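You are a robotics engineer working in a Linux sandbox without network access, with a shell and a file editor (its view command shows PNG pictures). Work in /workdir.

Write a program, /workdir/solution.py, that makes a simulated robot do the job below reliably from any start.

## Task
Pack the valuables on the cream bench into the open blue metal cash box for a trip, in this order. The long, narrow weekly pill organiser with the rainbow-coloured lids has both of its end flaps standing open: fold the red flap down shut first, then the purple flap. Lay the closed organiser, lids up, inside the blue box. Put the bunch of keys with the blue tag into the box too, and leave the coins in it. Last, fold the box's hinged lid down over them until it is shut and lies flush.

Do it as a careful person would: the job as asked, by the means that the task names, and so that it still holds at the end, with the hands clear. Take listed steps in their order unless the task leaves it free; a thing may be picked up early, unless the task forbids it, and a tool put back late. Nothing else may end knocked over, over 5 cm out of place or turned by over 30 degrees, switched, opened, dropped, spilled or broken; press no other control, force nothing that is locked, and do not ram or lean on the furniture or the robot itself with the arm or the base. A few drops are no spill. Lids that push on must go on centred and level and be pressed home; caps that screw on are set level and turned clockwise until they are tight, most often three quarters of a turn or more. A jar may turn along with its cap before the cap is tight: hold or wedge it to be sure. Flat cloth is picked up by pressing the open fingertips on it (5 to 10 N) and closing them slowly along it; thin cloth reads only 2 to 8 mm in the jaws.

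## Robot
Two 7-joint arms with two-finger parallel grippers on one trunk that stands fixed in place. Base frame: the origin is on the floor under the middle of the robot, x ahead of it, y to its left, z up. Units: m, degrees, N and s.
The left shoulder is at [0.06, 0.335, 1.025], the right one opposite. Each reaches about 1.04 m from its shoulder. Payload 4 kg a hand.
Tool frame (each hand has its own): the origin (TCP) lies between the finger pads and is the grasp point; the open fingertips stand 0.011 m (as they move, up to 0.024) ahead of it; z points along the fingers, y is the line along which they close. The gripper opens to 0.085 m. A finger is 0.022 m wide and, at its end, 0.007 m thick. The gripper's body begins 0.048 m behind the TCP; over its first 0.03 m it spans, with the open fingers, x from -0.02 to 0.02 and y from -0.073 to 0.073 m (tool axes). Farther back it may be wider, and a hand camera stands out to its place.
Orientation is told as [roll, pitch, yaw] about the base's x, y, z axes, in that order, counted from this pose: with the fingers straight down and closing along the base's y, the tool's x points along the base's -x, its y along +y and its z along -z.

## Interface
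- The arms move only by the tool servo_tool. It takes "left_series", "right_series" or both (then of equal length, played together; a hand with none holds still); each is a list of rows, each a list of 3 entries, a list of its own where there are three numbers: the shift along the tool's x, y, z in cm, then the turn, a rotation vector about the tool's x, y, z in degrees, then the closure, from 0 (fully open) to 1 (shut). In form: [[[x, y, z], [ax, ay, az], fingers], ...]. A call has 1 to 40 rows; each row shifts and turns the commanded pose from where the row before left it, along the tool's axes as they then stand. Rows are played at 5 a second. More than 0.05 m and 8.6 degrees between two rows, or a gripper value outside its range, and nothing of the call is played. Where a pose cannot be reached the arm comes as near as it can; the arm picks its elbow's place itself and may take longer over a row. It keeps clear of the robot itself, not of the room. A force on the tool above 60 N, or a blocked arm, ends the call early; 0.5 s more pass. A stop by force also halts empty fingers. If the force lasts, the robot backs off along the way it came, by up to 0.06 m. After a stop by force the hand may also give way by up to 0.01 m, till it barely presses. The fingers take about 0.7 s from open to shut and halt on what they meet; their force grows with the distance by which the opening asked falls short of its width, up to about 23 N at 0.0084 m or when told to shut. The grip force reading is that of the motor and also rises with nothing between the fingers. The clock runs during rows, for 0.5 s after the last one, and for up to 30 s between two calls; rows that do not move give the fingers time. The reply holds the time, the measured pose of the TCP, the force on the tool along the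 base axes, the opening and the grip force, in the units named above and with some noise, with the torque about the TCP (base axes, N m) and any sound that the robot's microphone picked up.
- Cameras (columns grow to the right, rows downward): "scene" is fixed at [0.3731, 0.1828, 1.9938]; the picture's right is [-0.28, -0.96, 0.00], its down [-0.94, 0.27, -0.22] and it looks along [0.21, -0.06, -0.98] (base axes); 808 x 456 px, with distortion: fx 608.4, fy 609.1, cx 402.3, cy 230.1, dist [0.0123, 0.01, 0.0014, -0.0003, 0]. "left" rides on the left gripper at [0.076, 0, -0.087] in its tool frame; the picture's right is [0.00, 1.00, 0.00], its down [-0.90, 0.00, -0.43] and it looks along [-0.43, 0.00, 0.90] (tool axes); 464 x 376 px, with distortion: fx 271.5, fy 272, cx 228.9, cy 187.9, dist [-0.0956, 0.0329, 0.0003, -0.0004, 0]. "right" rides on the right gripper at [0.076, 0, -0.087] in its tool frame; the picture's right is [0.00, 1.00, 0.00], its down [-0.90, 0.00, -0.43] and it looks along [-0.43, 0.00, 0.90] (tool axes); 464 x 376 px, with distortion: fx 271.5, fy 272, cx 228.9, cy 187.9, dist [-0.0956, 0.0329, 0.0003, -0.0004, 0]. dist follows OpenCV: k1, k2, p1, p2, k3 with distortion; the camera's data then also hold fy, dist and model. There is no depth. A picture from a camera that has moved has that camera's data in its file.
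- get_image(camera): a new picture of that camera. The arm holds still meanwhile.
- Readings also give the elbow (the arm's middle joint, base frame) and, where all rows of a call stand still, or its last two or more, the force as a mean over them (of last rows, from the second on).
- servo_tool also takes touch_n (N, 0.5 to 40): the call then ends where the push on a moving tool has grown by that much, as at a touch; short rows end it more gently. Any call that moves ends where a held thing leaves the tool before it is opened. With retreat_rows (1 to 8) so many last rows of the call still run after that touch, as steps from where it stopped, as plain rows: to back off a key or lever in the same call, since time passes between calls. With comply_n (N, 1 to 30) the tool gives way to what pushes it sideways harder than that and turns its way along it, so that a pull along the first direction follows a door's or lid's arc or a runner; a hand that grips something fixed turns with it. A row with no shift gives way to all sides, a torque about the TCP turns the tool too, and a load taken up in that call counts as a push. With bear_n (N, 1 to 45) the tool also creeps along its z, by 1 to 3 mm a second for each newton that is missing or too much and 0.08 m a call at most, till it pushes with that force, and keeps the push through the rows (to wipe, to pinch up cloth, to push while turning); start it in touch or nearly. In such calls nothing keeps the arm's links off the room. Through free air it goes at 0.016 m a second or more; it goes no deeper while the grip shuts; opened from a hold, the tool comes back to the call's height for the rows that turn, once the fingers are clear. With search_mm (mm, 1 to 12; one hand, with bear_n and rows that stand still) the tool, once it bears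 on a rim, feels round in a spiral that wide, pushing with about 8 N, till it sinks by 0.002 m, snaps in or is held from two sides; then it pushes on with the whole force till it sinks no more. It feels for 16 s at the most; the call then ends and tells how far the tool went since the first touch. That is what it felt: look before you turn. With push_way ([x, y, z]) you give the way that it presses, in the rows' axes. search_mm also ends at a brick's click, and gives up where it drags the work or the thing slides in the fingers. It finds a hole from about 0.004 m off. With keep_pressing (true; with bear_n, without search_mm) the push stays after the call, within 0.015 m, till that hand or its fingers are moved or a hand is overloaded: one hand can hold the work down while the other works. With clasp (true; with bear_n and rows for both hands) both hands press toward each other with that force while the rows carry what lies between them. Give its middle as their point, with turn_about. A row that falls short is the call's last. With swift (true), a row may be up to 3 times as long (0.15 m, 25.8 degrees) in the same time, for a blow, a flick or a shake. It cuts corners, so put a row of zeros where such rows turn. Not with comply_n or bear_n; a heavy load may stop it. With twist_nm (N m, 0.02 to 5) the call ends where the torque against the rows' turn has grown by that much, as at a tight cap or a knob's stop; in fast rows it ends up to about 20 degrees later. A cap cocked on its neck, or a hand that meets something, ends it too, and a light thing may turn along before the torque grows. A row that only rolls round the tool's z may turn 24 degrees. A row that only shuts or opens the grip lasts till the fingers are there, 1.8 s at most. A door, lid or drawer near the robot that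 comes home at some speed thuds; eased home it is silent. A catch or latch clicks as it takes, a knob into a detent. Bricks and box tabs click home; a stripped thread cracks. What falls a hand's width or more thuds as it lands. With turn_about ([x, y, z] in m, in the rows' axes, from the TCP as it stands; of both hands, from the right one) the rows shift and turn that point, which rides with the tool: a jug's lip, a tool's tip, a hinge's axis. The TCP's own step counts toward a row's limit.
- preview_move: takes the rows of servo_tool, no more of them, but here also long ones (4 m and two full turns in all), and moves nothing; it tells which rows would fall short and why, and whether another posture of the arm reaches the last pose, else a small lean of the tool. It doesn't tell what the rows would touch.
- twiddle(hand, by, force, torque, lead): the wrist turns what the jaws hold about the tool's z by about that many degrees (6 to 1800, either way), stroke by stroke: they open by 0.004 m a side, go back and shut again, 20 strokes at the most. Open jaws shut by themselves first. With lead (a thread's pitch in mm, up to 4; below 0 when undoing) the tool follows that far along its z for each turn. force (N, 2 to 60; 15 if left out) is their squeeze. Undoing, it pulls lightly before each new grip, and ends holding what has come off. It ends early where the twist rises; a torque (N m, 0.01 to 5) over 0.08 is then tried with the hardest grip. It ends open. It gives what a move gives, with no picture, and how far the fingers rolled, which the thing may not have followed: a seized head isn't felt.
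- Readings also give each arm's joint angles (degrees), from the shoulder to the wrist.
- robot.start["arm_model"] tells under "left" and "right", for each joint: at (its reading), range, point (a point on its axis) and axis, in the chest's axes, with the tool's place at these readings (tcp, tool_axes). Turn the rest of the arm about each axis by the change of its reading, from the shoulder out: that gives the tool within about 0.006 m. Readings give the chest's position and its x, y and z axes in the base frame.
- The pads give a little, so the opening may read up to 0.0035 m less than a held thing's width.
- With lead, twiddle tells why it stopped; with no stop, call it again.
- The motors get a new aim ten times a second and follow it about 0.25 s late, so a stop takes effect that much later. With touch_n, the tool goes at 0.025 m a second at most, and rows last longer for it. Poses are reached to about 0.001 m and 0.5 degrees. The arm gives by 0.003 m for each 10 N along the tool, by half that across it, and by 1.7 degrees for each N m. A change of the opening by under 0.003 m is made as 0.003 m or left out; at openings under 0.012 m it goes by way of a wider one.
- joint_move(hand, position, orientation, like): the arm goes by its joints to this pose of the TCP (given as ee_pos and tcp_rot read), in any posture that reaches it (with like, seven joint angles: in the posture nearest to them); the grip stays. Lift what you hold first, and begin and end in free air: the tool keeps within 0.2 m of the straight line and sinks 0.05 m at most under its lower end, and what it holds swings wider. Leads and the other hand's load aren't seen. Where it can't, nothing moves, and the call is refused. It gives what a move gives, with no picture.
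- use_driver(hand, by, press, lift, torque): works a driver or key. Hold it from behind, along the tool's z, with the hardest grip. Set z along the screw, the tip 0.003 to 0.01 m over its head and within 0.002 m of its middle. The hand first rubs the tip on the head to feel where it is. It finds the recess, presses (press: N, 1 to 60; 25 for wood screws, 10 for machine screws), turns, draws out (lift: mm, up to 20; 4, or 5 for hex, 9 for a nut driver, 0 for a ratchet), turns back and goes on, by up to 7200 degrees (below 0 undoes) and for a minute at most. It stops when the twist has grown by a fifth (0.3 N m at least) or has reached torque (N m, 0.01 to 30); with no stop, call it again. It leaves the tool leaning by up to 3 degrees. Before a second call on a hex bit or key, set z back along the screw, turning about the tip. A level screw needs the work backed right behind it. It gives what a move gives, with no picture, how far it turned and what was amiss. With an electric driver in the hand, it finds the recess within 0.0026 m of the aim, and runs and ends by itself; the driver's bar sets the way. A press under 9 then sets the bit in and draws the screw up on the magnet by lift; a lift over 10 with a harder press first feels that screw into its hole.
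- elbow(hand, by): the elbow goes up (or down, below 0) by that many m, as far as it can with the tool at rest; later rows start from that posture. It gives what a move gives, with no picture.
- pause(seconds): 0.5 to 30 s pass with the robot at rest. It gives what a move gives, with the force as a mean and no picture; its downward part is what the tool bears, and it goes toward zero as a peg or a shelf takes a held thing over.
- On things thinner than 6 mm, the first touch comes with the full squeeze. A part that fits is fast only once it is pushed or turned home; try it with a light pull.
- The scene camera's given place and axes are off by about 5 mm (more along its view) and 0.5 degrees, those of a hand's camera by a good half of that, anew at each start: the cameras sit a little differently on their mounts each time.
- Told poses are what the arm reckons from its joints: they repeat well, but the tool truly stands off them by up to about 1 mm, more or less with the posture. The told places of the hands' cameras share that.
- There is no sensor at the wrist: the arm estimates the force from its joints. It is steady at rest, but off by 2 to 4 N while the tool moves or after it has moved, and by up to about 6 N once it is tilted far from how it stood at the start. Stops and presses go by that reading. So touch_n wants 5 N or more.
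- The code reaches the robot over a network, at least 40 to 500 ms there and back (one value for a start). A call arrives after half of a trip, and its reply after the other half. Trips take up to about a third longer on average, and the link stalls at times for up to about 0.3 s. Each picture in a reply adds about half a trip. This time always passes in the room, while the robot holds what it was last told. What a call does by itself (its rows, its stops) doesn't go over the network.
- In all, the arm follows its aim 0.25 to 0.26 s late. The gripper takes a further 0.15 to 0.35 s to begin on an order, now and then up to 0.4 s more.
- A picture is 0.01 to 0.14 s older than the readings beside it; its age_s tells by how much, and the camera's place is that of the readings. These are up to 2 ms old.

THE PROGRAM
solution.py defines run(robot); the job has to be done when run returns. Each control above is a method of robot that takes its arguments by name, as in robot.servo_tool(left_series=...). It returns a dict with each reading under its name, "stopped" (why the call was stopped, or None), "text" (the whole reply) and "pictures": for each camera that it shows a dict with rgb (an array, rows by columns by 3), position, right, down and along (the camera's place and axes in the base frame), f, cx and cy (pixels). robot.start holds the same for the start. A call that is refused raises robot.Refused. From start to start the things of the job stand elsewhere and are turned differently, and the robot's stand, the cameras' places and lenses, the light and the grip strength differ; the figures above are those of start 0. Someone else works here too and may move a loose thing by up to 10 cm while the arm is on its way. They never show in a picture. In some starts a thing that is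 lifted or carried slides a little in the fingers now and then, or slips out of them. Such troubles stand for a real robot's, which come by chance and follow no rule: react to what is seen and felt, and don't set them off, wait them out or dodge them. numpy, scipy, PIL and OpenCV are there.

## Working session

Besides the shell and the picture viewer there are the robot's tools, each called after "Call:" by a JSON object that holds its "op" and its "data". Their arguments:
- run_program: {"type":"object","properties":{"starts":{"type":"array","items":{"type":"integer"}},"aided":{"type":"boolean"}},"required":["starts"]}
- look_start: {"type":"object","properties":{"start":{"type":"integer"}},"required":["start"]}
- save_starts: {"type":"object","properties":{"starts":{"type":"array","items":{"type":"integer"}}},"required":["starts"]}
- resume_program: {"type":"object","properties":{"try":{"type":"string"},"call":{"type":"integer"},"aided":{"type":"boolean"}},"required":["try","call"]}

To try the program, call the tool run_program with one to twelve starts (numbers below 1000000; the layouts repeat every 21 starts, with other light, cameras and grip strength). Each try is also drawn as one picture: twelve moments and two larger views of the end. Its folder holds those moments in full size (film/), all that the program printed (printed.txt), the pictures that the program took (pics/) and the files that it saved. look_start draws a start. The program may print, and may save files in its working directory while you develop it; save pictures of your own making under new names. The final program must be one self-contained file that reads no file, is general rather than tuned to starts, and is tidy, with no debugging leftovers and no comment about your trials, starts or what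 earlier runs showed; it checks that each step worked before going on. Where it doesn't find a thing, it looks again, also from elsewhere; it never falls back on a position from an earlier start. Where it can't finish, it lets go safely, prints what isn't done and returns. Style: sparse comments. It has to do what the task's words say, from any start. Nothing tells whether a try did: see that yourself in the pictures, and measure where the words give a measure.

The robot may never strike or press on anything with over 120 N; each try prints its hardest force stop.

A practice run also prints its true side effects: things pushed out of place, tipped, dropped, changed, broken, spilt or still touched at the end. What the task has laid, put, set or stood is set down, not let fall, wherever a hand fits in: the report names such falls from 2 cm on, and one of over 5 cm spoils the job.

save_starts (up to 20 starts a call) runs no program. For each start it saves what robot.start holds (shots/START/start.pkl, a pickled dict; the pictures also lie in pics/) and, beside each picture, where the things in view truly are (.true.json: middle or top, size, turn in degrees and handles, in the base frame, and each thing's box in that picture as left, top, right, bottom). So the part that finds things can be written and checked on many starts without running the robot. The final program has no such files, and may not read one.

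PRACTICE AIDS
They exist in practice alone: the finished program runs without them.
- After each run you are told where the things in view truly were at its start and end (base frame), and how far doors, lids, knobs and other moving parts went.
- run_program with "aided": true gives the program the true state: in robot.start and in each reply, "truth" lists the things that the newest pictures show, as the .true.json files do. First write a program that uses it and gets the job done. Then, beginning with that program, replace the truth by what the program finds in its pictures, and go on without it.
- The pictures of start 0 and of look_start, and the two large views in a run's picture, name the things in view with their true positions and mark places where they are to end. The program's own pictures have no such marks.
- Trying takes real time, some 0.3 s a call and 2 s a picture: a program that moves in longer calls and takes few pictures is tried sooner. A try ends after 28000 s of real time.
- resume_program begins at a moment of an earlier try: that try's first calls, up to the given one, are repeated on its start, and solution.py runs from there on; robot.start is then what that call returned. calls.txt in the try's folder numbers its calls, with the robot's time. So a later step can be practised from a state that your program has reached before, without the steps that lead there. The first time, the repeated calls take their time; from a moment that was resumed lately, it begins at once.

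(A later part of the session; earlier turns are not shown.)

View /workdir/v/m1.png

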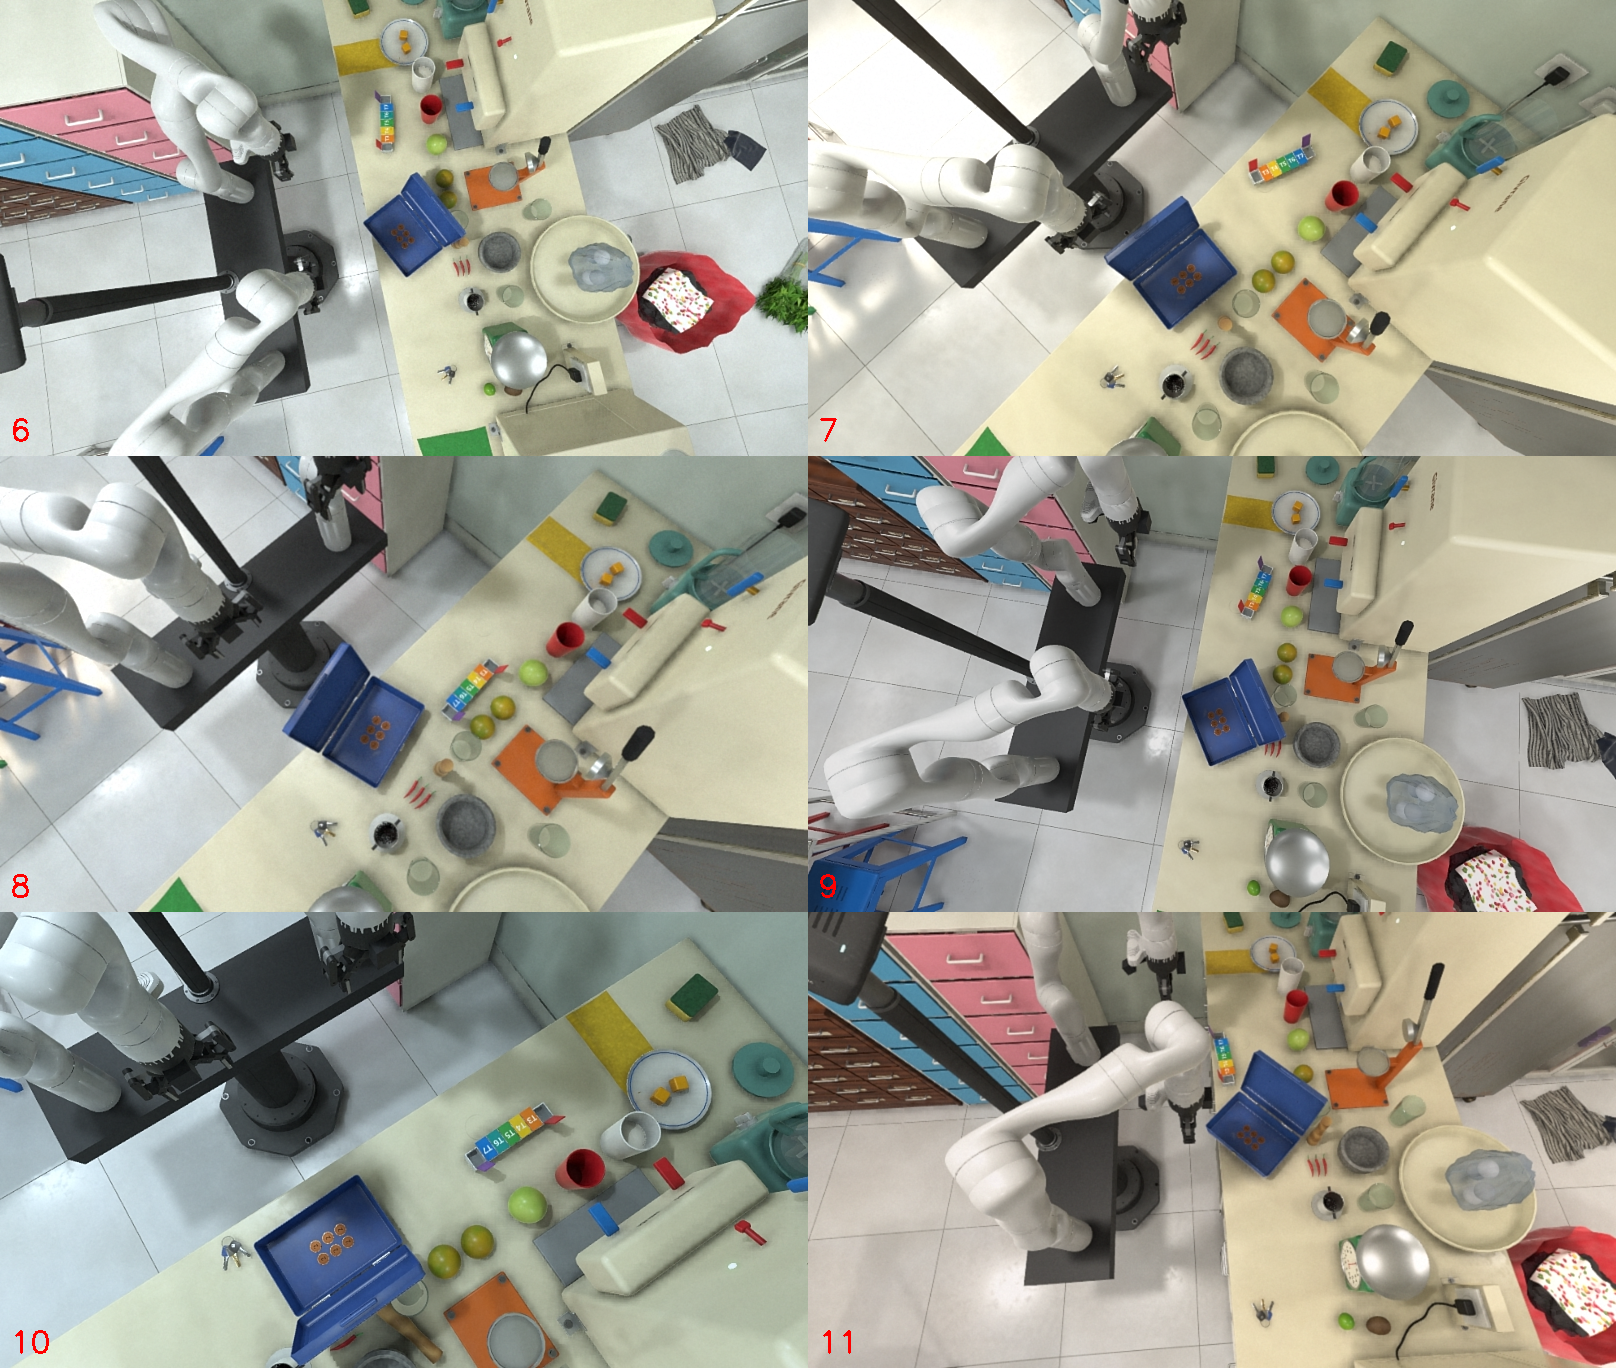

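View /workdir/v/m2.png

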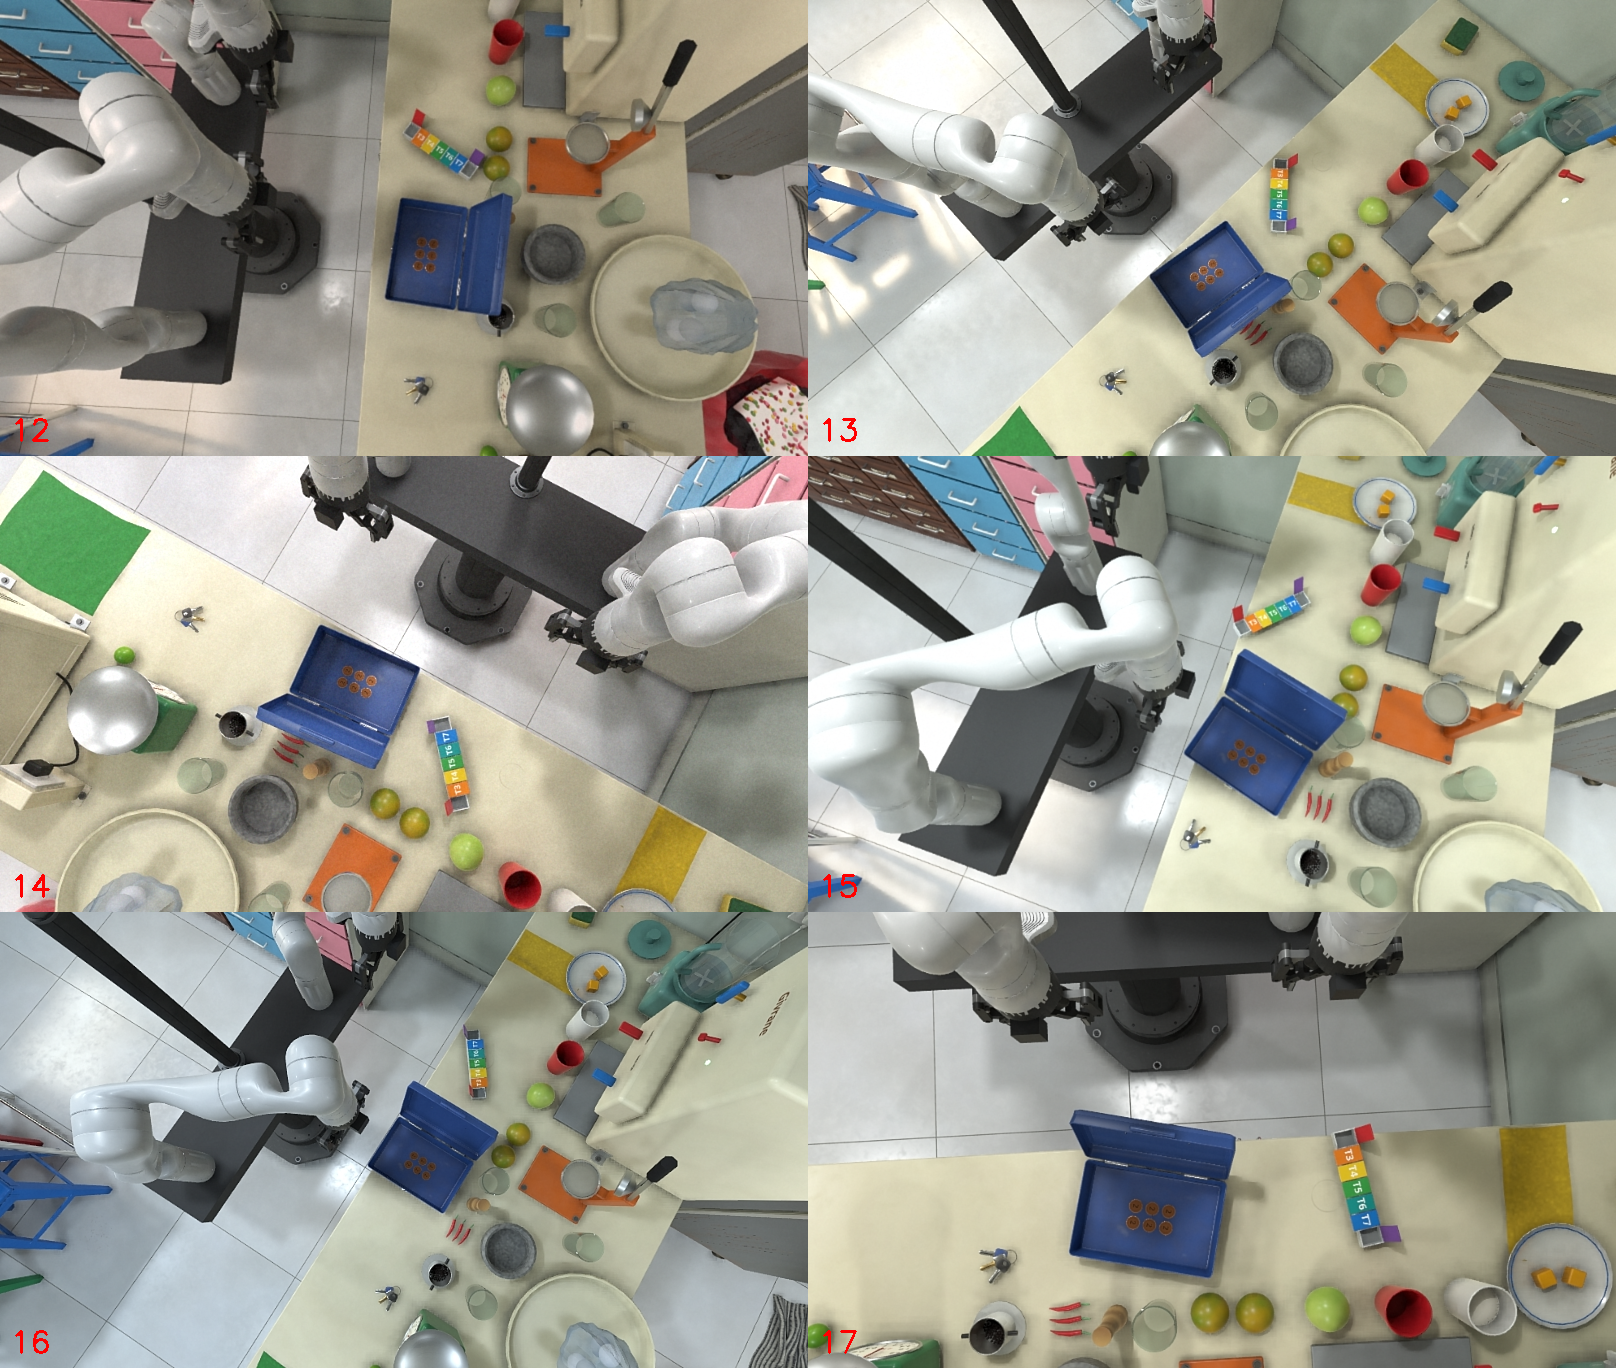

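View /workdir/v/m3.png

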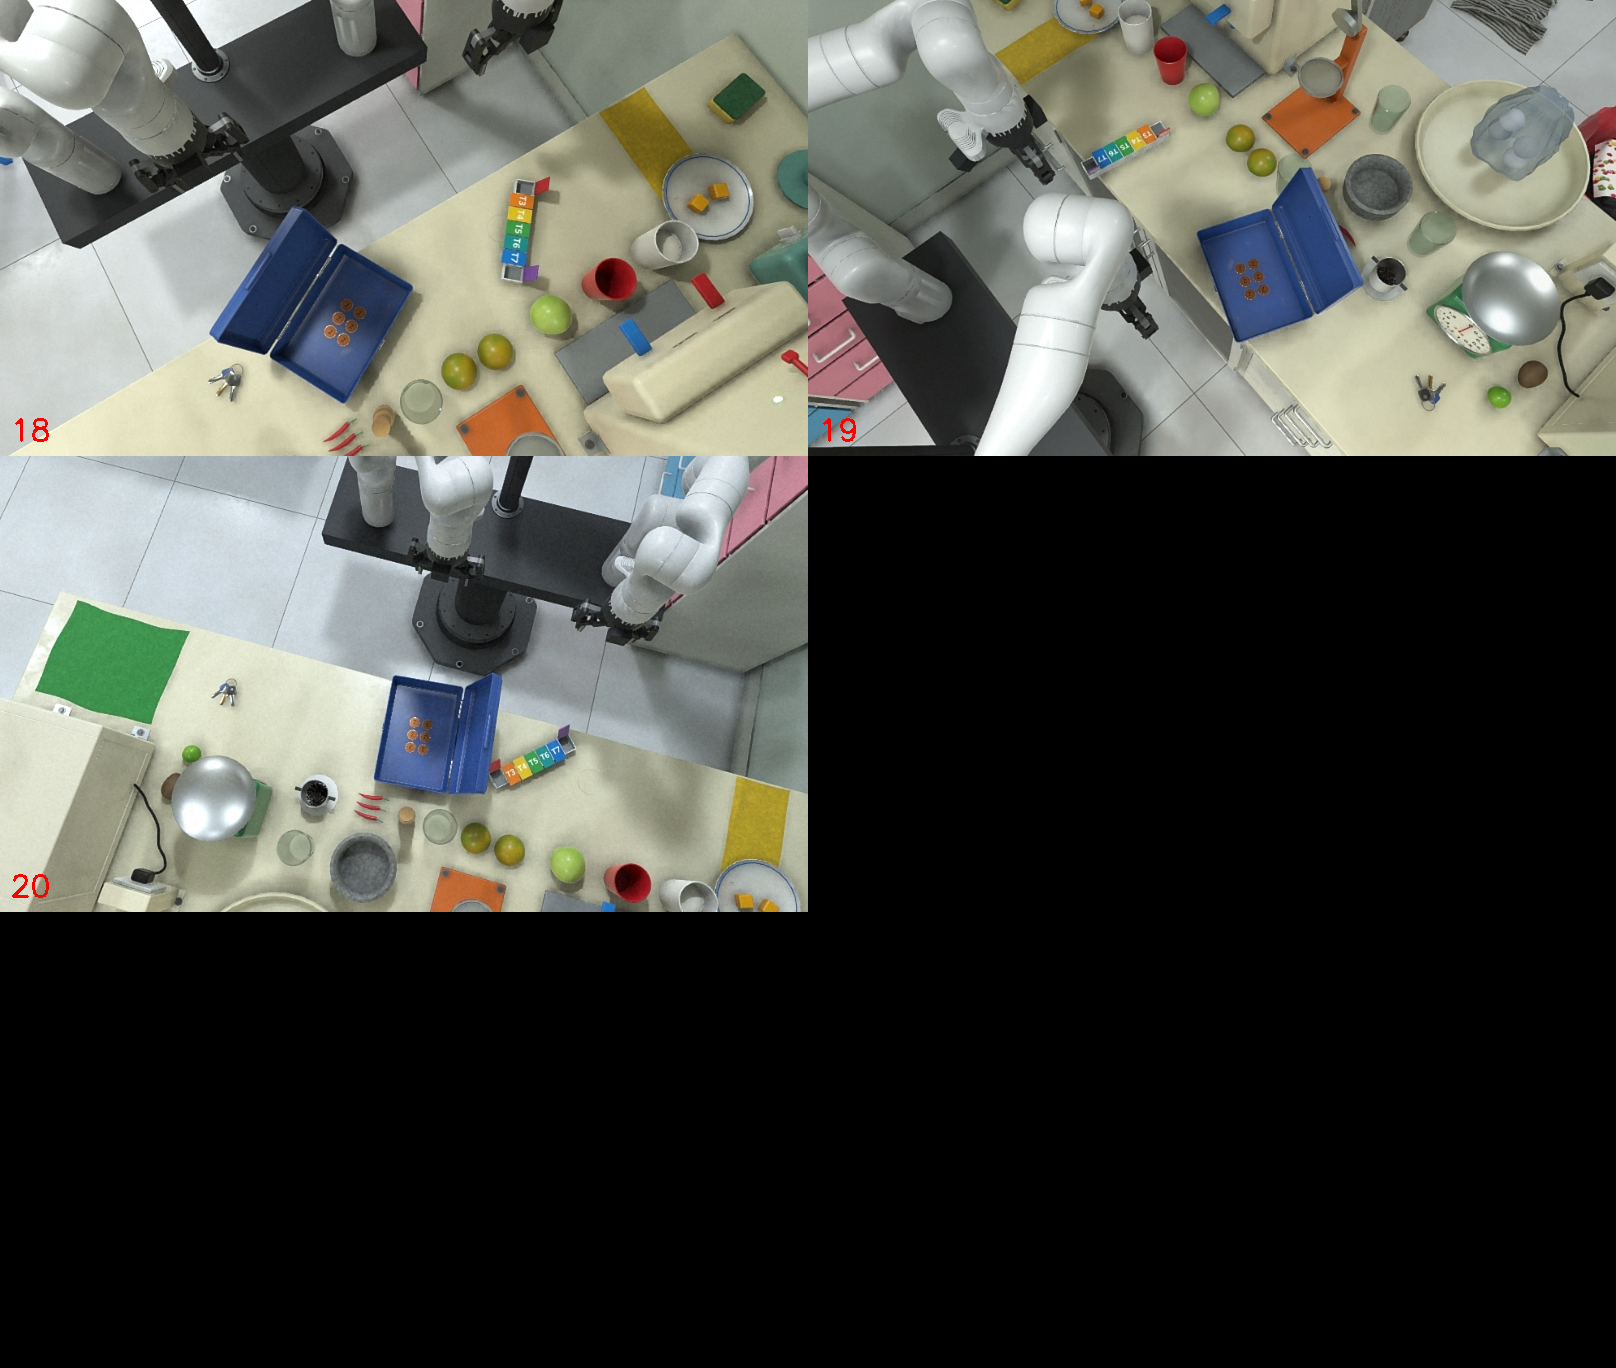

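```bash
cd /workdir; cat > lib.py <<'E'
import numpy as np, cv2, json, pickle, glob, os
from PIL import Image
def project(p,P):
    P=np.asarray(P,float)
    d=P-np.asarray(p['position'])
    z=d@np.asarray(p['along']); x=d@np.asarray(p['right'])/z; y=d@np.asarray(p['down'])/z
    k1,k2,p1,p2,k3=p.get('dist',[0]*5)
    r=x*x+y*y; s=1+r*(k1+r*(k2+r*k3))
    u=x*s+2*p1*x*y+p2*(r+2*x*x); v=y*s+p1*(r+2*y*y)+2*p2*x*y
    return np.stack([p['cx']+p['f']*u,p['cy']+p.get('fy',p['f'])*v],-1)
def top(p,z,x0,x1,y0,y1,res):
    xs=np.arange(x1,x0,-res); ys=np.arange(y1,y0,-res)
    X,Y=np.meshgrid(xs,ys,indexing='ij')
    uv=project(p,np.stack([X,Y,np.full_like(X,z)],-1)).astype(np.float32)
    return cv2.remap(p['rgb'],uv[...,0],uv[...,1],cv2.INTER_CUBIC)
def load(png):
    p=json.load(open(png[:-4]+'.json')); p['rgb']=np.array(Image.open(png).convert('RGB'))
    for k in('position','right','down','along'): p[k]=np.array(p[k])
    return p
def start(s): return pickle.load(open(f'shots/{s}/start.pkl','rb'))
def truth(s):
    T={}
    for x in json.load(open(f'shots/{s}/pics/000_scene.true.json'))['things']: T.setdefault(x['name'],x)
    return T
def save(n,im): Image.fromarray(im).save(n)
def grid(ims,c):
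    ims=list(ims)
    while len(ims)%c: ims.append(np.zeros_like(ims[0]))
    return np.vstack([np.hstack(ims[i:i+c]) for i in range(0,len(ims),c)])
E
python3 -c "
from lib import *
ims=[]
for s in range(21):
    im=top(start(s)['pictures']['scene'],0.81,0.42,1.0,-0.75,0.75,0.003)
    cv2.putText(im,str(s),(5,185),0,0.7,(255,0,0),2)
    cv2.line(im,(0,int(.5/.003)),(500,int(.5/.003)),(255,0,255),1)
    cv2.line(im,(250,0),(250,200),(255,0,255),1)
    ims.append(im)
save('v/top.png',grid(ims,3))
"
```

```text
(no output)
```

View /workdir/v/top.png

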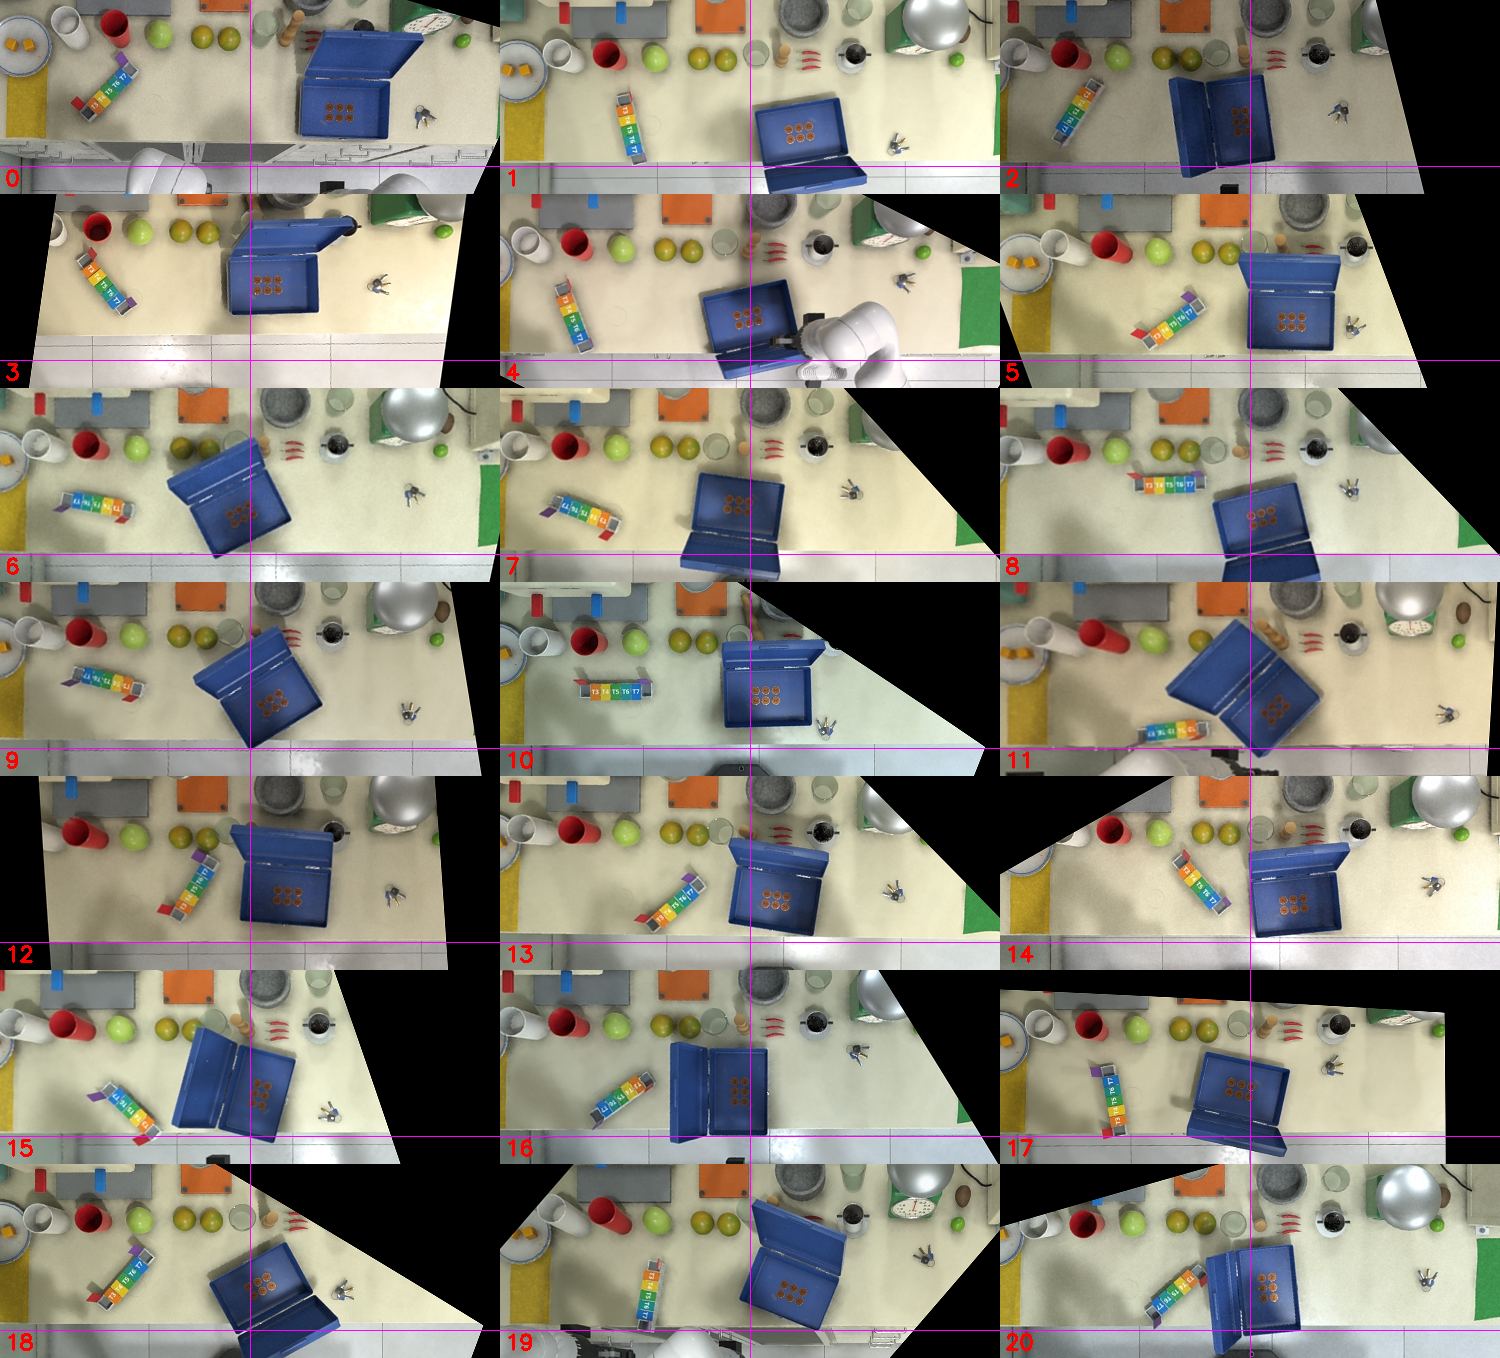

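```bash
cd /workdir; cat > base_exp.py <<'E'
import numpy as np, cv2, json
from scipy.spatial.transform import Rotation as Rot
R0=np.diag([-1.,1,-1])
UP=np.array([0,0,1.])
def rz(a): return Rot.from_euler('z',a,degrees=True).as_matrix()
def rax(ax,a): return Rot.from_rotvec(np.asarray(ax,float)/np.linalg.norm(ax)*np.radians(a)).as_matrix()
def down(yaw): return rz(yaw)@R0
class B:
    def __init__(s,robot):
        s.r=robot; s.last=robot.start; s.g={'left':0.,'right':0.}; s.truth={}
        s.note(robot.start)
    def note(s,rep):
        s.last=rep
        for t in rep.get('truth',[]) or []:
            if isinstance(t,dict):
                s.truth[t['name']]={**s.truth.get(t['name'],{}),**t}
        return rep
    def pose(s,h):
        return np.array(s.last[h+'_ee_pos']),Rot.from_euler('xyz',s.last[h+'_tcp_rot'],degrees=True).as_matrix()@R0
    def rows(s,h,way,step=0.04,turn=8,frm=None):
        p,R=frm or s.pose(h); out=[]
        for w in way:
            q,Q=np.asarray(w[0],float),w[1]
            if len(w)>2: s.g[h]=w[2]
            rv=Rot.from_matrix(R.T@Q).as_rotvec()
            n=int(max(1,np.ceil(np.linalg.norm(q-p)/step),np.ceil(np.degrees(np.linalg.norm(rv))/turn)))
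            d=(q-p)/n; dR=Rot.from_rotvec(rv/n).as_matrix()
            for i in range(n):
                out.append([list(map(float,R.T@d*100)),list(map(float,np.degrees(rv/n))),float(s.g[h])]); R=R@dR
            p=q
        return out
    def go(s,h,way,step=0.04,turn=8,frm=None,say='',**kw):
        rows=s.rows(h,way,step,turn,frm)
        for i in range(0,len(rows),40):
            rep=s.note(s.r.servo_tool(**{h+'_series':rows[i:i+40]},**kw))
            if rep['stopped']: break
        p,R=s.pose(h)
        print(say,h,'t',rep['time'],'err',np.round((p-way[-1][0])*1000,1),round(np.degrees(Rot.from_matrix(R.T@way[-1][1]).magnitude()),1),'F',rep[h+'_contact_force'],'w',rep[h+'_gripper_width'],'stop',rep['stopped'],'J',rep[h+'_joint angles'],[l for l in rep['text'].split('\n') if 'sound' in l.lower() or 'hear' in l.lower()])
        return rep
    def pic(s,c):
        return s.note(s.r.get_image(camera=c))['pictures'][c]
E
cat base_exp.py > solution.py; cat >> solution.py <<'E'
def run(robot):
    b=B(robot)
    print(robot.start['truth'])
    print([m for m in dir(robot) if not m.startswith('_')])
    T=b.truth
    c=np.array(T['weekly pill box']['centre']); yaw=T['weekly pill box']['yaw']
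    b.go('right',[([0.45,-0.35,1.14],down(-30))])
    r=b.go('left',[([c[0],c[1],1.1],down(yaw+90))]); print(r['text']); print(r.keys(), r['pictures'].keys())
    b.pic('left')
    b.go('left',[([c[0],c[1],0.93],down(yaw+90))]); b.pic('left')
    b.go('left',[([c[0],c[1],0.93],down(yaw+180))]); b.pic('left')
    b.go('left',[([c[0],c[1],0.93],down(yaw+270))]); b.pic('left')
    ax=rz(yaw)[:,0]
    b.go('left',[(c+ax*0.09+[0,0,0.085],down(yaw+270))]); b.pic('left')
    b.go('left',[(c+ax*0.09+[0,0,0.085],down(yaw+180))]); b.pic('left')
    b.go('left',[([0.5,0.3,1.14],down(90))])
    k=np.array(T['bunch of keys']['centre'])
    b.go('right',[([k[0],k[1]-0.03,1.1],down(-90))]);b.pic('right')
    b.go('right',[([k[0],k[1]-0.0,0.9],down(-90))]);b.pic('right')
    b.go('right',[([k[0],k[1]-0.03,1.1],down(-90))])
    c=np.array(T['cash box']['centre'])
    b.go('right',[([c[0]-0.03,c[1],1.1],down(-10))]);b.pic('right')
    b.go('right',[([c[0]-0.04,c[1],0.95],down(-10))]);b.pic('right')
    b.go('right',[([c[0]-0.03,c[1],1.1],down(-90))]);b.pic('right')
    b.go('right',[([c[0]+0.1,c[1],1.12],down(-170))]);b.pic('right')
    b.pic('scene')
E
```

```text
(no output)
```

Call:
{"op": "run_program", "data": {"starts": [5], "aided": true}}

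```text
start 5: the program crashed; ended at 6 s after 3 calls; force stops 0; side effects: none; picture: runs/003_start5/film.png
truly, at the start (base frame, m): monday lid of the pill box middle [0.581, 0.325, 0.858], turned to 110.0 degrees (shut 0.0, open 110.0); sunday lid of the pill box middle [0.688, 0.182, 0.858], turned to 110.0 degrees (shut 0.0, open 110.0); weekly pill box middle [0.613, 0.238, 0.821], turned -53.0 degrees; cash box top [0.62, -0.113, 0.814], turned -91.0 degrees; bunch of keys middle [0.602, -0.298, 0.813], turned -29.0 degrees; cash box lid middle [0.75, -0.116, 0.944], turned to 105.0 degrees (shut 0.0, open 105.0); tuesday lid of the pill box middle [0.574, 0.283, 0.834], turned to -0.0 degrees (shut 0.0, open 110.0); wednesday lid of the pill box middle [0.592, 0.259, 0.834], turned to -0.0 degrees (shut 0.0, open 110.0); thursday lid of the pill box middle [0.61, 0.235, 0.834], turned to -0.0 degrees (shut 0.0, open 110.0); coin middle [0.605, -0.113, 0.815], turned 179.0 degrees; coin middle [0.606, -0.083, 0.815], turned 179.0 degrees; coin middle [0.604, -0.143, 0.815], turned 179.0 degrees; cash box middle [0.62, -0.113, 0.836], turned -91.0 degrees; friday lid of the pill box middle [0.628, 0.212, 0.834], turned to -0.0 degrees (shut 0.0, open 110.0); saturday lid of the pill box middle [0.645, 0.188, 0.834], turned to -0.0 degrees (shut 0.0, open 110.0); coin middle [0.635, -0.113, 0.815], turned 179.0 degrees
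truly, at the end (base frame, m): monday lid of the pill box middle [0.581, 0.325, 0.858], turned to 110.0 degrees (shut 0.0, open 110.0); sunday lid of the pill box middle [0.688, 0.182, 0.858], turned to 110.0 degrees (shut 0.0, open 110.0); weekly pill box middle [0.613, 0.238, 0.821], turned -53.0 degrees; cash box top [0.62, -0.113, 0.814], turned -91.0 degrees; bunch of keys middle [0.602, -0.298, 0.813], turned -29.0 degrees; cash box lid middle [0.75, -0.116, 0.944], turned to 105.0 degrees (shut 0.0, open 105.0); thursday lid of the pill box middle [0.61, 0.235, 0.834], turned to -0.0 degrees (shut 0.0, open 110.0); wednesday lid of the pill box middle [0.592, 0.259, 0.834], turned to -0.0 degrees (shut 0.0, open 110.0); friday lid of the pill box middle [0.628, 0.212, 0.834], turned to -0.0 degrees (shut 0.0, open 110.0); tuesday lid of the pill box middle [0.574, 0.283, 0.834], turned to -0.0 degrees (shut 0.0, open 110.0); saturday lid of the pill box middle [0.645, 0.188, 0.834], turned to -0.0 degrees (shut 0.0, open 110.0); cool water lever middle [0.902, 0.32, 1.031], turned to 0.0 degrees (shut 0.0, open 35.0); guava middle [0.825, 0.28, 0.845], turned -90.0 degrees; orange half middle [0.83, 0.155, 0.827], turned -90.0 degrees; plastic cup middle [0.825, 0.4, 0.858], turned -90.0 degrees; hot water lever middle [0.902, 0.46, 1.031], turned to 0.0 degrees (shut 0.0, open 35.0)
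truly, parts that move: monday lid of the pill box turns from 0 (shut) to 110 (open) degrees: 110 at the start, 110 to 110 on the way, 110 at the end; sunday lid of the pill box turns from 0 (shut) to 110 (open) degrees: 110 at the start, 110 to 110 on the way, 110 at the end; cash box lid turns from 0 (shut) to 105 (open) degrees: 105 at the start, 105 to 105 on the way, 105 at the end; tuesday lid of the pill box turns from 0 (shut) to 110 (open) degrees: -0 at the start, -0 to -0 on the way, -0 at the end; wednesday lid of the pill box turns from 0 (shut) to 110 (open) degrees: -0 at the start, -0 to -0 on the way, -0 at the end; thursday lid of the pill box turns from 0 (shut) to 110 (open) degrees: -0 at the start, -0 to -0 on the way, -0 at the end; friday lid of the pill box turns from 0 (shut) to 110 (open) degrees: -0 at the start, -0 to -0 on the way, -0 at the end; saturday lid of the pill box turns from 0 (shut) to 110 (open) degrees: -0 at the start, -0 to -0 on the way, -0 at the end
[0.665, 0.202, 0.835], 'now': -0.0, 'shut_open': [0.0, 110.0]}, {'name': 'coin', 'centre': [0.635, -0.113, 0.815], 'size': [0.024, 0.024, 0.002], 'yaw': 179.0, 'tilt': 0, 'foot_top_z': [0.814, 0.816]}]
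['Refused', 'start']
 right t 2.9 err [-0.5  0.6 -0.1] 0.2 F [1.1, -0.4, 0.2] w 0.0851 stop None J [9.9, 10.2, 16.1, 78.2, -2.6, 92.0, 155.9] []
 left t 5.7 err [0.1 0.5 1. ] 0.2 F [0.2, 0.0, -0.3] w 0.0851 stop None J [-9.1, 44.5, -57.1, 43.9, 37.6, 104.3, 115.2] []
time: 5.7
left_ee_pos: [0.6131, 0.2385, 1.101]
left_tcp_rot: [0.0, -0.2, 37.0]
left_contact_force: [0.2, 0.0, -0.3]
left_wrist_torque: [-0.03, 0.12, -0.01]
left_gripper_width: 0.0851
left_grasp_force: 0.1
left_joint angles: [-9.1, 44.5, -57.1, 43.9, 37.6, 104.3, 115.2]
left_elbow: [0.3461, 0.384, 1.329]
right_ee_pos: [0.4499, -0.349, 1.1403]
right_tcp_rot: [-0.2, -0.1, -30.1]
right_contact_force: [0.8, 0.4, 0.1]
right_wrist_torque: [-0.18, 0.03, 0.04]
right_gripper_width: 0.0851
right_grasp_force: 0.0
right_joint angles: [9.9, 10.3, 16.1, 78.0, -2.6, 92.1, 155.8]
right_elbow: [0.137, -0.3219, 1.4378]
left joints allow a turn about the tool's z of: [70.0, -310.0]
chest position: [-0.0, 0.0, 1.0246]
chest axes: [[1.0, 0.0, 0.0], [0.0, 1.0, 0.0], [0.0, 0.0, 1.0]]
dict_keys(['stopped', 'text', 'time', 'left_ee_pos', 'left_tcp_rot', 'left_contact_force', 'left_wrist_torque', 'left_gripper_width', 'left_grasp_force', 'left_joint angles', 'left_elbow', 'right_ee_pos', 'right_tcp_rot', 'right_contact_force', 'right_wrist_torque', 'right_gripper_width', 'right_grasp_force', 'right_joint angles', 'right_elbow', "left joints allow a turn about the tool's z of", 'chest position', 'chest axes', 'truth', 'pictures']) dict_keys([])
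Traceback (most recent call last):
  File "solution.py", line 51, in run
    b.go('left',[([c[0],c[1],0.93],down(yaw+90))]); b.pic('left')
    ~~~~^^^^^^^^^^^^^^^^^^^^^^^^^^^^^^^^^^^^^^^^^^
  File "solution.py", line 33, in go
    rows=s.rows(h,way,step,turn,frm)
  File "solution.py", line 21, in rows
    p,R=frm or s.pose(h); out=[]
               ~~~~~~^^^
  File "solution.py", line 19, in pose
    return np.array(s.last[h+'_ee_pos']),Rot.from_euler('xyz',s.last[h+'_tcp_rot'],degrees=True).as_matrix()@R0
                    ~~~~~~^^^^^^^^^^^^^
KeyError: 'left_ee_pos'
```

```bash
cd /workdir; sed -i 's/        s.last=rep$/        s.last={**s.last,**rep}/' base_exp.py solution.py; sed -i "/print(robot.start\['truth'\])/d; s/; print(r\['text'\]); print(r.keys(), r\['pictures'\].keys())//" solution.py; sed -i "s/    b.pic('scene')/    print(robot.get_image(camera='scene')['text'])/" solution.py
```

```text
(no output)
```

Call:
{"op": "run_program", "data": {"starts": [5], "aided": true}}

```text
start 5: the program ran to its end; ended at 39 s after 28 calls; force stops 0; side effects: none; picture: runs/004_start5/film.png
truly, at the start (base frame, m): monday lid of the pill box middle [0.581, 0.325, 0.858], turned to 110.0 degrees (shut 0.0, open 110.0); sunday lid of the pill box middle [0.688, 0.182, 0.858], turned to 110.0 degrees (shut 0.0, open 110.0); weekly pill box middle [0.613, 0.238, 0.821], turned -53.0 degrees; cash box top [0.62, -0.113, 0.814], turned -91.0 degrees; bunch of keys middle [0.602, -0.298, 0.813], turned -29.0 degrees; cash box lid middle [0.75, -0.116, 0.944], turned to 105.0 degrees (shut 0.0, open 105.0); tuesday lid of the pill box middle [0.574, 0.283, 0.834], turned to -0.0 degrees (shut 0.0, open 110.0); wednesday lid of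 the pill box middle [0.592, 0.259, 0.834], turned to -0.0 degrees (shut 0.0, open 110.0); thursday lid of the pill box middle [0.61, 0.235, 0.834], turned to -0.0 degrees (shut 0.0, open 110.0); coin middle [0.605, -0.113, 0.815], turned 179.0 degrees; coin middle [0.606, -0.083, 0.815], turned 179.0 degrees; coin middle [0.604, -0.143, 0.815], turned 179.0 degrees; cash box middle [0.62, -0.113, 0.836], turned -91.0 degrees; friday lid of the pill box middle [0.628, 0.212, 0.834], turned to -0.0 degrees (shut 0.0, open 110.0); saturday lid of the pill box middle [0.645, 0.188, 0.834], turned to -0.0 degrees (shut 0.0, open 110.0); coin middle [0.635, -0.113, 0.815], turned 179.0 degrees
truly, at the end (base frame, m): monday lid of the pill box middle [0.581, 0.325, 0.858], turned to 110.0 degrees (shut 0.0, open 110.0); sunday lid of the pill box middle [0.688, 0.182, 0.858], turned to 110.0 degrees (shut 0.0, open 110.0); weekly pill box middle [0.613, 0.238, 0.821], turned -53.0 degrees; cash box top [0.62, -0.113, 0.814], turned -91.0 degrees; bunch of keys middle [0.602, -0.298, 0.813], turned -29.0 degrees; cash box lid middle [0.75, -0.116, 0.944], turned to 105.0 degrees (shut 0.0, open 105.0); cash box middle [0.62, -0.113, 0.836], turned -91.0 degrees; pestle middle [0.82, -0.09, 0.89], turned -90.0 degrees; coin middle [0.635, -0.113, 0.815], turned 179.0 degrees; coin middle [0.636, -0.083, 0.815], turned 179.0 degrees; coin middle [0.634, -0.143, 0.815], turned 179.0 degrees; coin middle [0.605, -0.113, 0.815], turned 179.0 degrees; coin middle [0.606, -0.083, 0.815], turned 179.0 degrees; coin middle [0.604, -0.143, 0.815], turned 179.0 degrees; tuesday lid of the pill box middle [0.574, 0.283, 0.834], turned to -0.0 degrees (shut 0.0, open 110.0); wednesday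 lid of the pill box middle [0.592, 0.259, 0.834], turned to -0.0 degrees (shut 0.0, open 110.0)
truly, parts that move: monday lid of the pill box turns from 0 (shut) to 110 (open) degrees: 110 at the start, 110 to 110 on the way, 110 at the end; sunday lid of the pill box turns from 0 (shut) to 110 (open) degrees: 110 at the start, 110 to 110 on the way, 110 at the end; cash box lid turns from 0 (shut) to 105 (open) degrees: 105 at the start, 105 to 105 on the way, 105 at the end; tuesday lid of the pill box turns from 0 (shut) to 110 (open) degrees: -0 at the start, -0 to -0 on the way, -0 at the end; wednesday lid of the pill box turns from 0 (shut) to 110 (open) degrees: -0 at the start, -0 to -0 on the way, -0 at the end; thursday lid of the pill box turns from 0 (shut) to 110 (open) degrees: -0 at the start, -0 to -0 on the way, -0 at the end; friday lid of the pill box turns from 0 (shut) to 110 (open) degrees: -0 at the start, -0 to -0 on the way, -0 at the end; saturday lid of the pill box turns from 0 (shut) to 110 (open) degrees: -0 at the start, -0 to -0 on the way, -0 at the end
['Refused', 'start']
 right t 2.8 err [0.2 1.1 0. ] 0.2 F [1.1, 0.2, -0.2] w 0.0851 stop None J [9.8, 10.3, 16.1, 78.0, -2.7, 92.0, 156.0] []
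 left t 5.0 err [ 0.7  0.  -0.9] 0.3 F [0.0, -0.3, -0.8] w 0.0851 stop None J [-8.9, 45.0, -57.0, 43.4, 37.5, 104.7, 115.3] []
 left t 6.9 err [ 0.4 -0.6  0.9] 0.1 F [-0.3, 0.2, 0.8] w 0.0851 stop None J [-16.2, 51.0, -56.9, 69.9, 41.5, 79.4, 106.0] []
 left t 10.2 err [-0.3  0.9 -0.1] 0.4 F [0.6, 0.6, -0.4] w 0.0851 stop None J [-8.6, 44.3, -36.3, 70.6, 25.9, 73.0, 25.6] []
 left t 13.5 err [0.1 0.3 0.4] 0.3 F [1.1, 0.7, -0.8] w 0.0851 stop None J [1.5, 40.2, -14.5, 71.1, 9.7, 69.7, -53.0] []
 left t 15.1 err [ 0.1  0.4 -0.5] 0.5 F [0.1, 0.0, -0.7] w 0.0851 stop None J [10.1, 51.5, -12.6, 52.9, 10.4, 76.8, -57.2] []
 left t 18.3 err [ 0.4  0.3 -0.8] 0.3 F [-0.2, 0.1, -0.7] w 0.0851 stop None J [2.9, 53.9, -31.7, 53.5, 25.7, 78.1, 24.6] []
 left t 21.0 err [-0.7 -0.7  0.6] 0.5 F [0.3, 1.4, 0.9] w 0.0851 stop None J [-26.2, 24.3, -50.8, 66.8, 18.5, 96.9, 69.8] []
 right t 24.0 err [ 0.4 -1.7  0.4] 0.1 F [0.2, -0.3, -0.7] w 0.0851 stop None J [11.9, 33.9, 27.1, 51.7, -15.0, 97.2, 99.1] []
 right t 26.2 err [-0.5  0.6  0.4] 0.1 F [1.5, 2.0, 1.3] w 0.0851 stop None J [17.8, 40.1, 26.1, 79.2, -18.3, 64.9, 100.6] []
 right t 28.4 err [-0.3 -0.1 -0.2] 0.1 F [0.9, 1.1, -0.8] w 0.0851 stop None J [12.4, 33.8, 27.8, 52.1, -15.3, 97.0, 99.2] []
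 right t 31.3 err [-0.1 -0.2 -0.7] 0.5 F [1.0, -0.2, -1.3] w 0.0851 stop None J [25.8, 38.6, 9.3, 41.4, -5.4, 100.3, 150.7] []
 right t 33.2 err [-0.6  0.7  0.3] 0.2 F [0.4, 0.2, 0.0] w 0.0851 stop None J [27.2, 38.7, 9.0, 68.8, -6.0, 73.0, 151.6] []
 right t 36.1 err [ 0.4 -0.1 -0.5] 0.1 F [0.8, -0.3, -0.3] w 0.0851 stop None J [31.3, 39.4, 25.8, 41.5, -16.5, 101.5, 75.9] []
 right t 38.0 err [-79.7  -0.8 -12.8] 49.1 F [1.3, -0.3, -1.5] w 0.0851 stop None J [22.6, 53.4, 27.1, 10.0, -24.7, 117.6, 41.5] []
taken
```

```bash
cd /workdir; ls runs/004_start5 runs/004_start5/pics runs/004_start5/film| head -70; head -5 runs/004_start5/calls.txt | cut -c1-300; python3 -c "
from lib import *
fs=sorted(glob.glob('runs/004_start5/pics/*left.png'))[1:]
save('v/a.png',grid([cv2.resize(load(f)['rgb'],None,fx=1.3,fy=1.3,interpolation=cv2.INTER_CUBIC) for f in fs],3))
fs=sorted(glob.glob('runs/004_start5/pics/*right.png'))[1:]
save('v/b.png',grid([cv2.resize(load(f)['rgb'],None,fx=1.3,fy=1.3,interpolation=cv2.INTER_CUBIC) for f in fs],3))
"
```

```text
runs/004_start5:
calls.txt
film
film.png
pics
printed.txt
solution.py

runs/004_start5/film:
00_0s.png
01_5s.png
02_10s.png
03_10s.png
04_15s.png
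05_21s.png
06_26s.png
07_31s.png
08_38s.png
09_38s.png
10_38s.png
11_39s.png

runs/004_start5/pics:
000_left.json
000_left.png
000_right.json
000_right.png
000_scene.json
000_scene.png
003_left.json
003_left.png
006_left.json
006_left.png
009_left.json
009_left.png
011_left.json
011_left.png
013_left.json
013_left.png
016_left.json
016_left.png
020_right.json
020_right.png
023_right.json
023_right.png
027_right.json
027_right.png
029_right.json
029_right.png
031_right.json
031_right.png
034_right.json
034_right.png
035_scene.json
035_scene.png
1 2.8 s servo_tool
2 5.0 s servo_tool
3 5.2 s get_image
4 6.9 s servo_tool
5 7.1 s get_image
```

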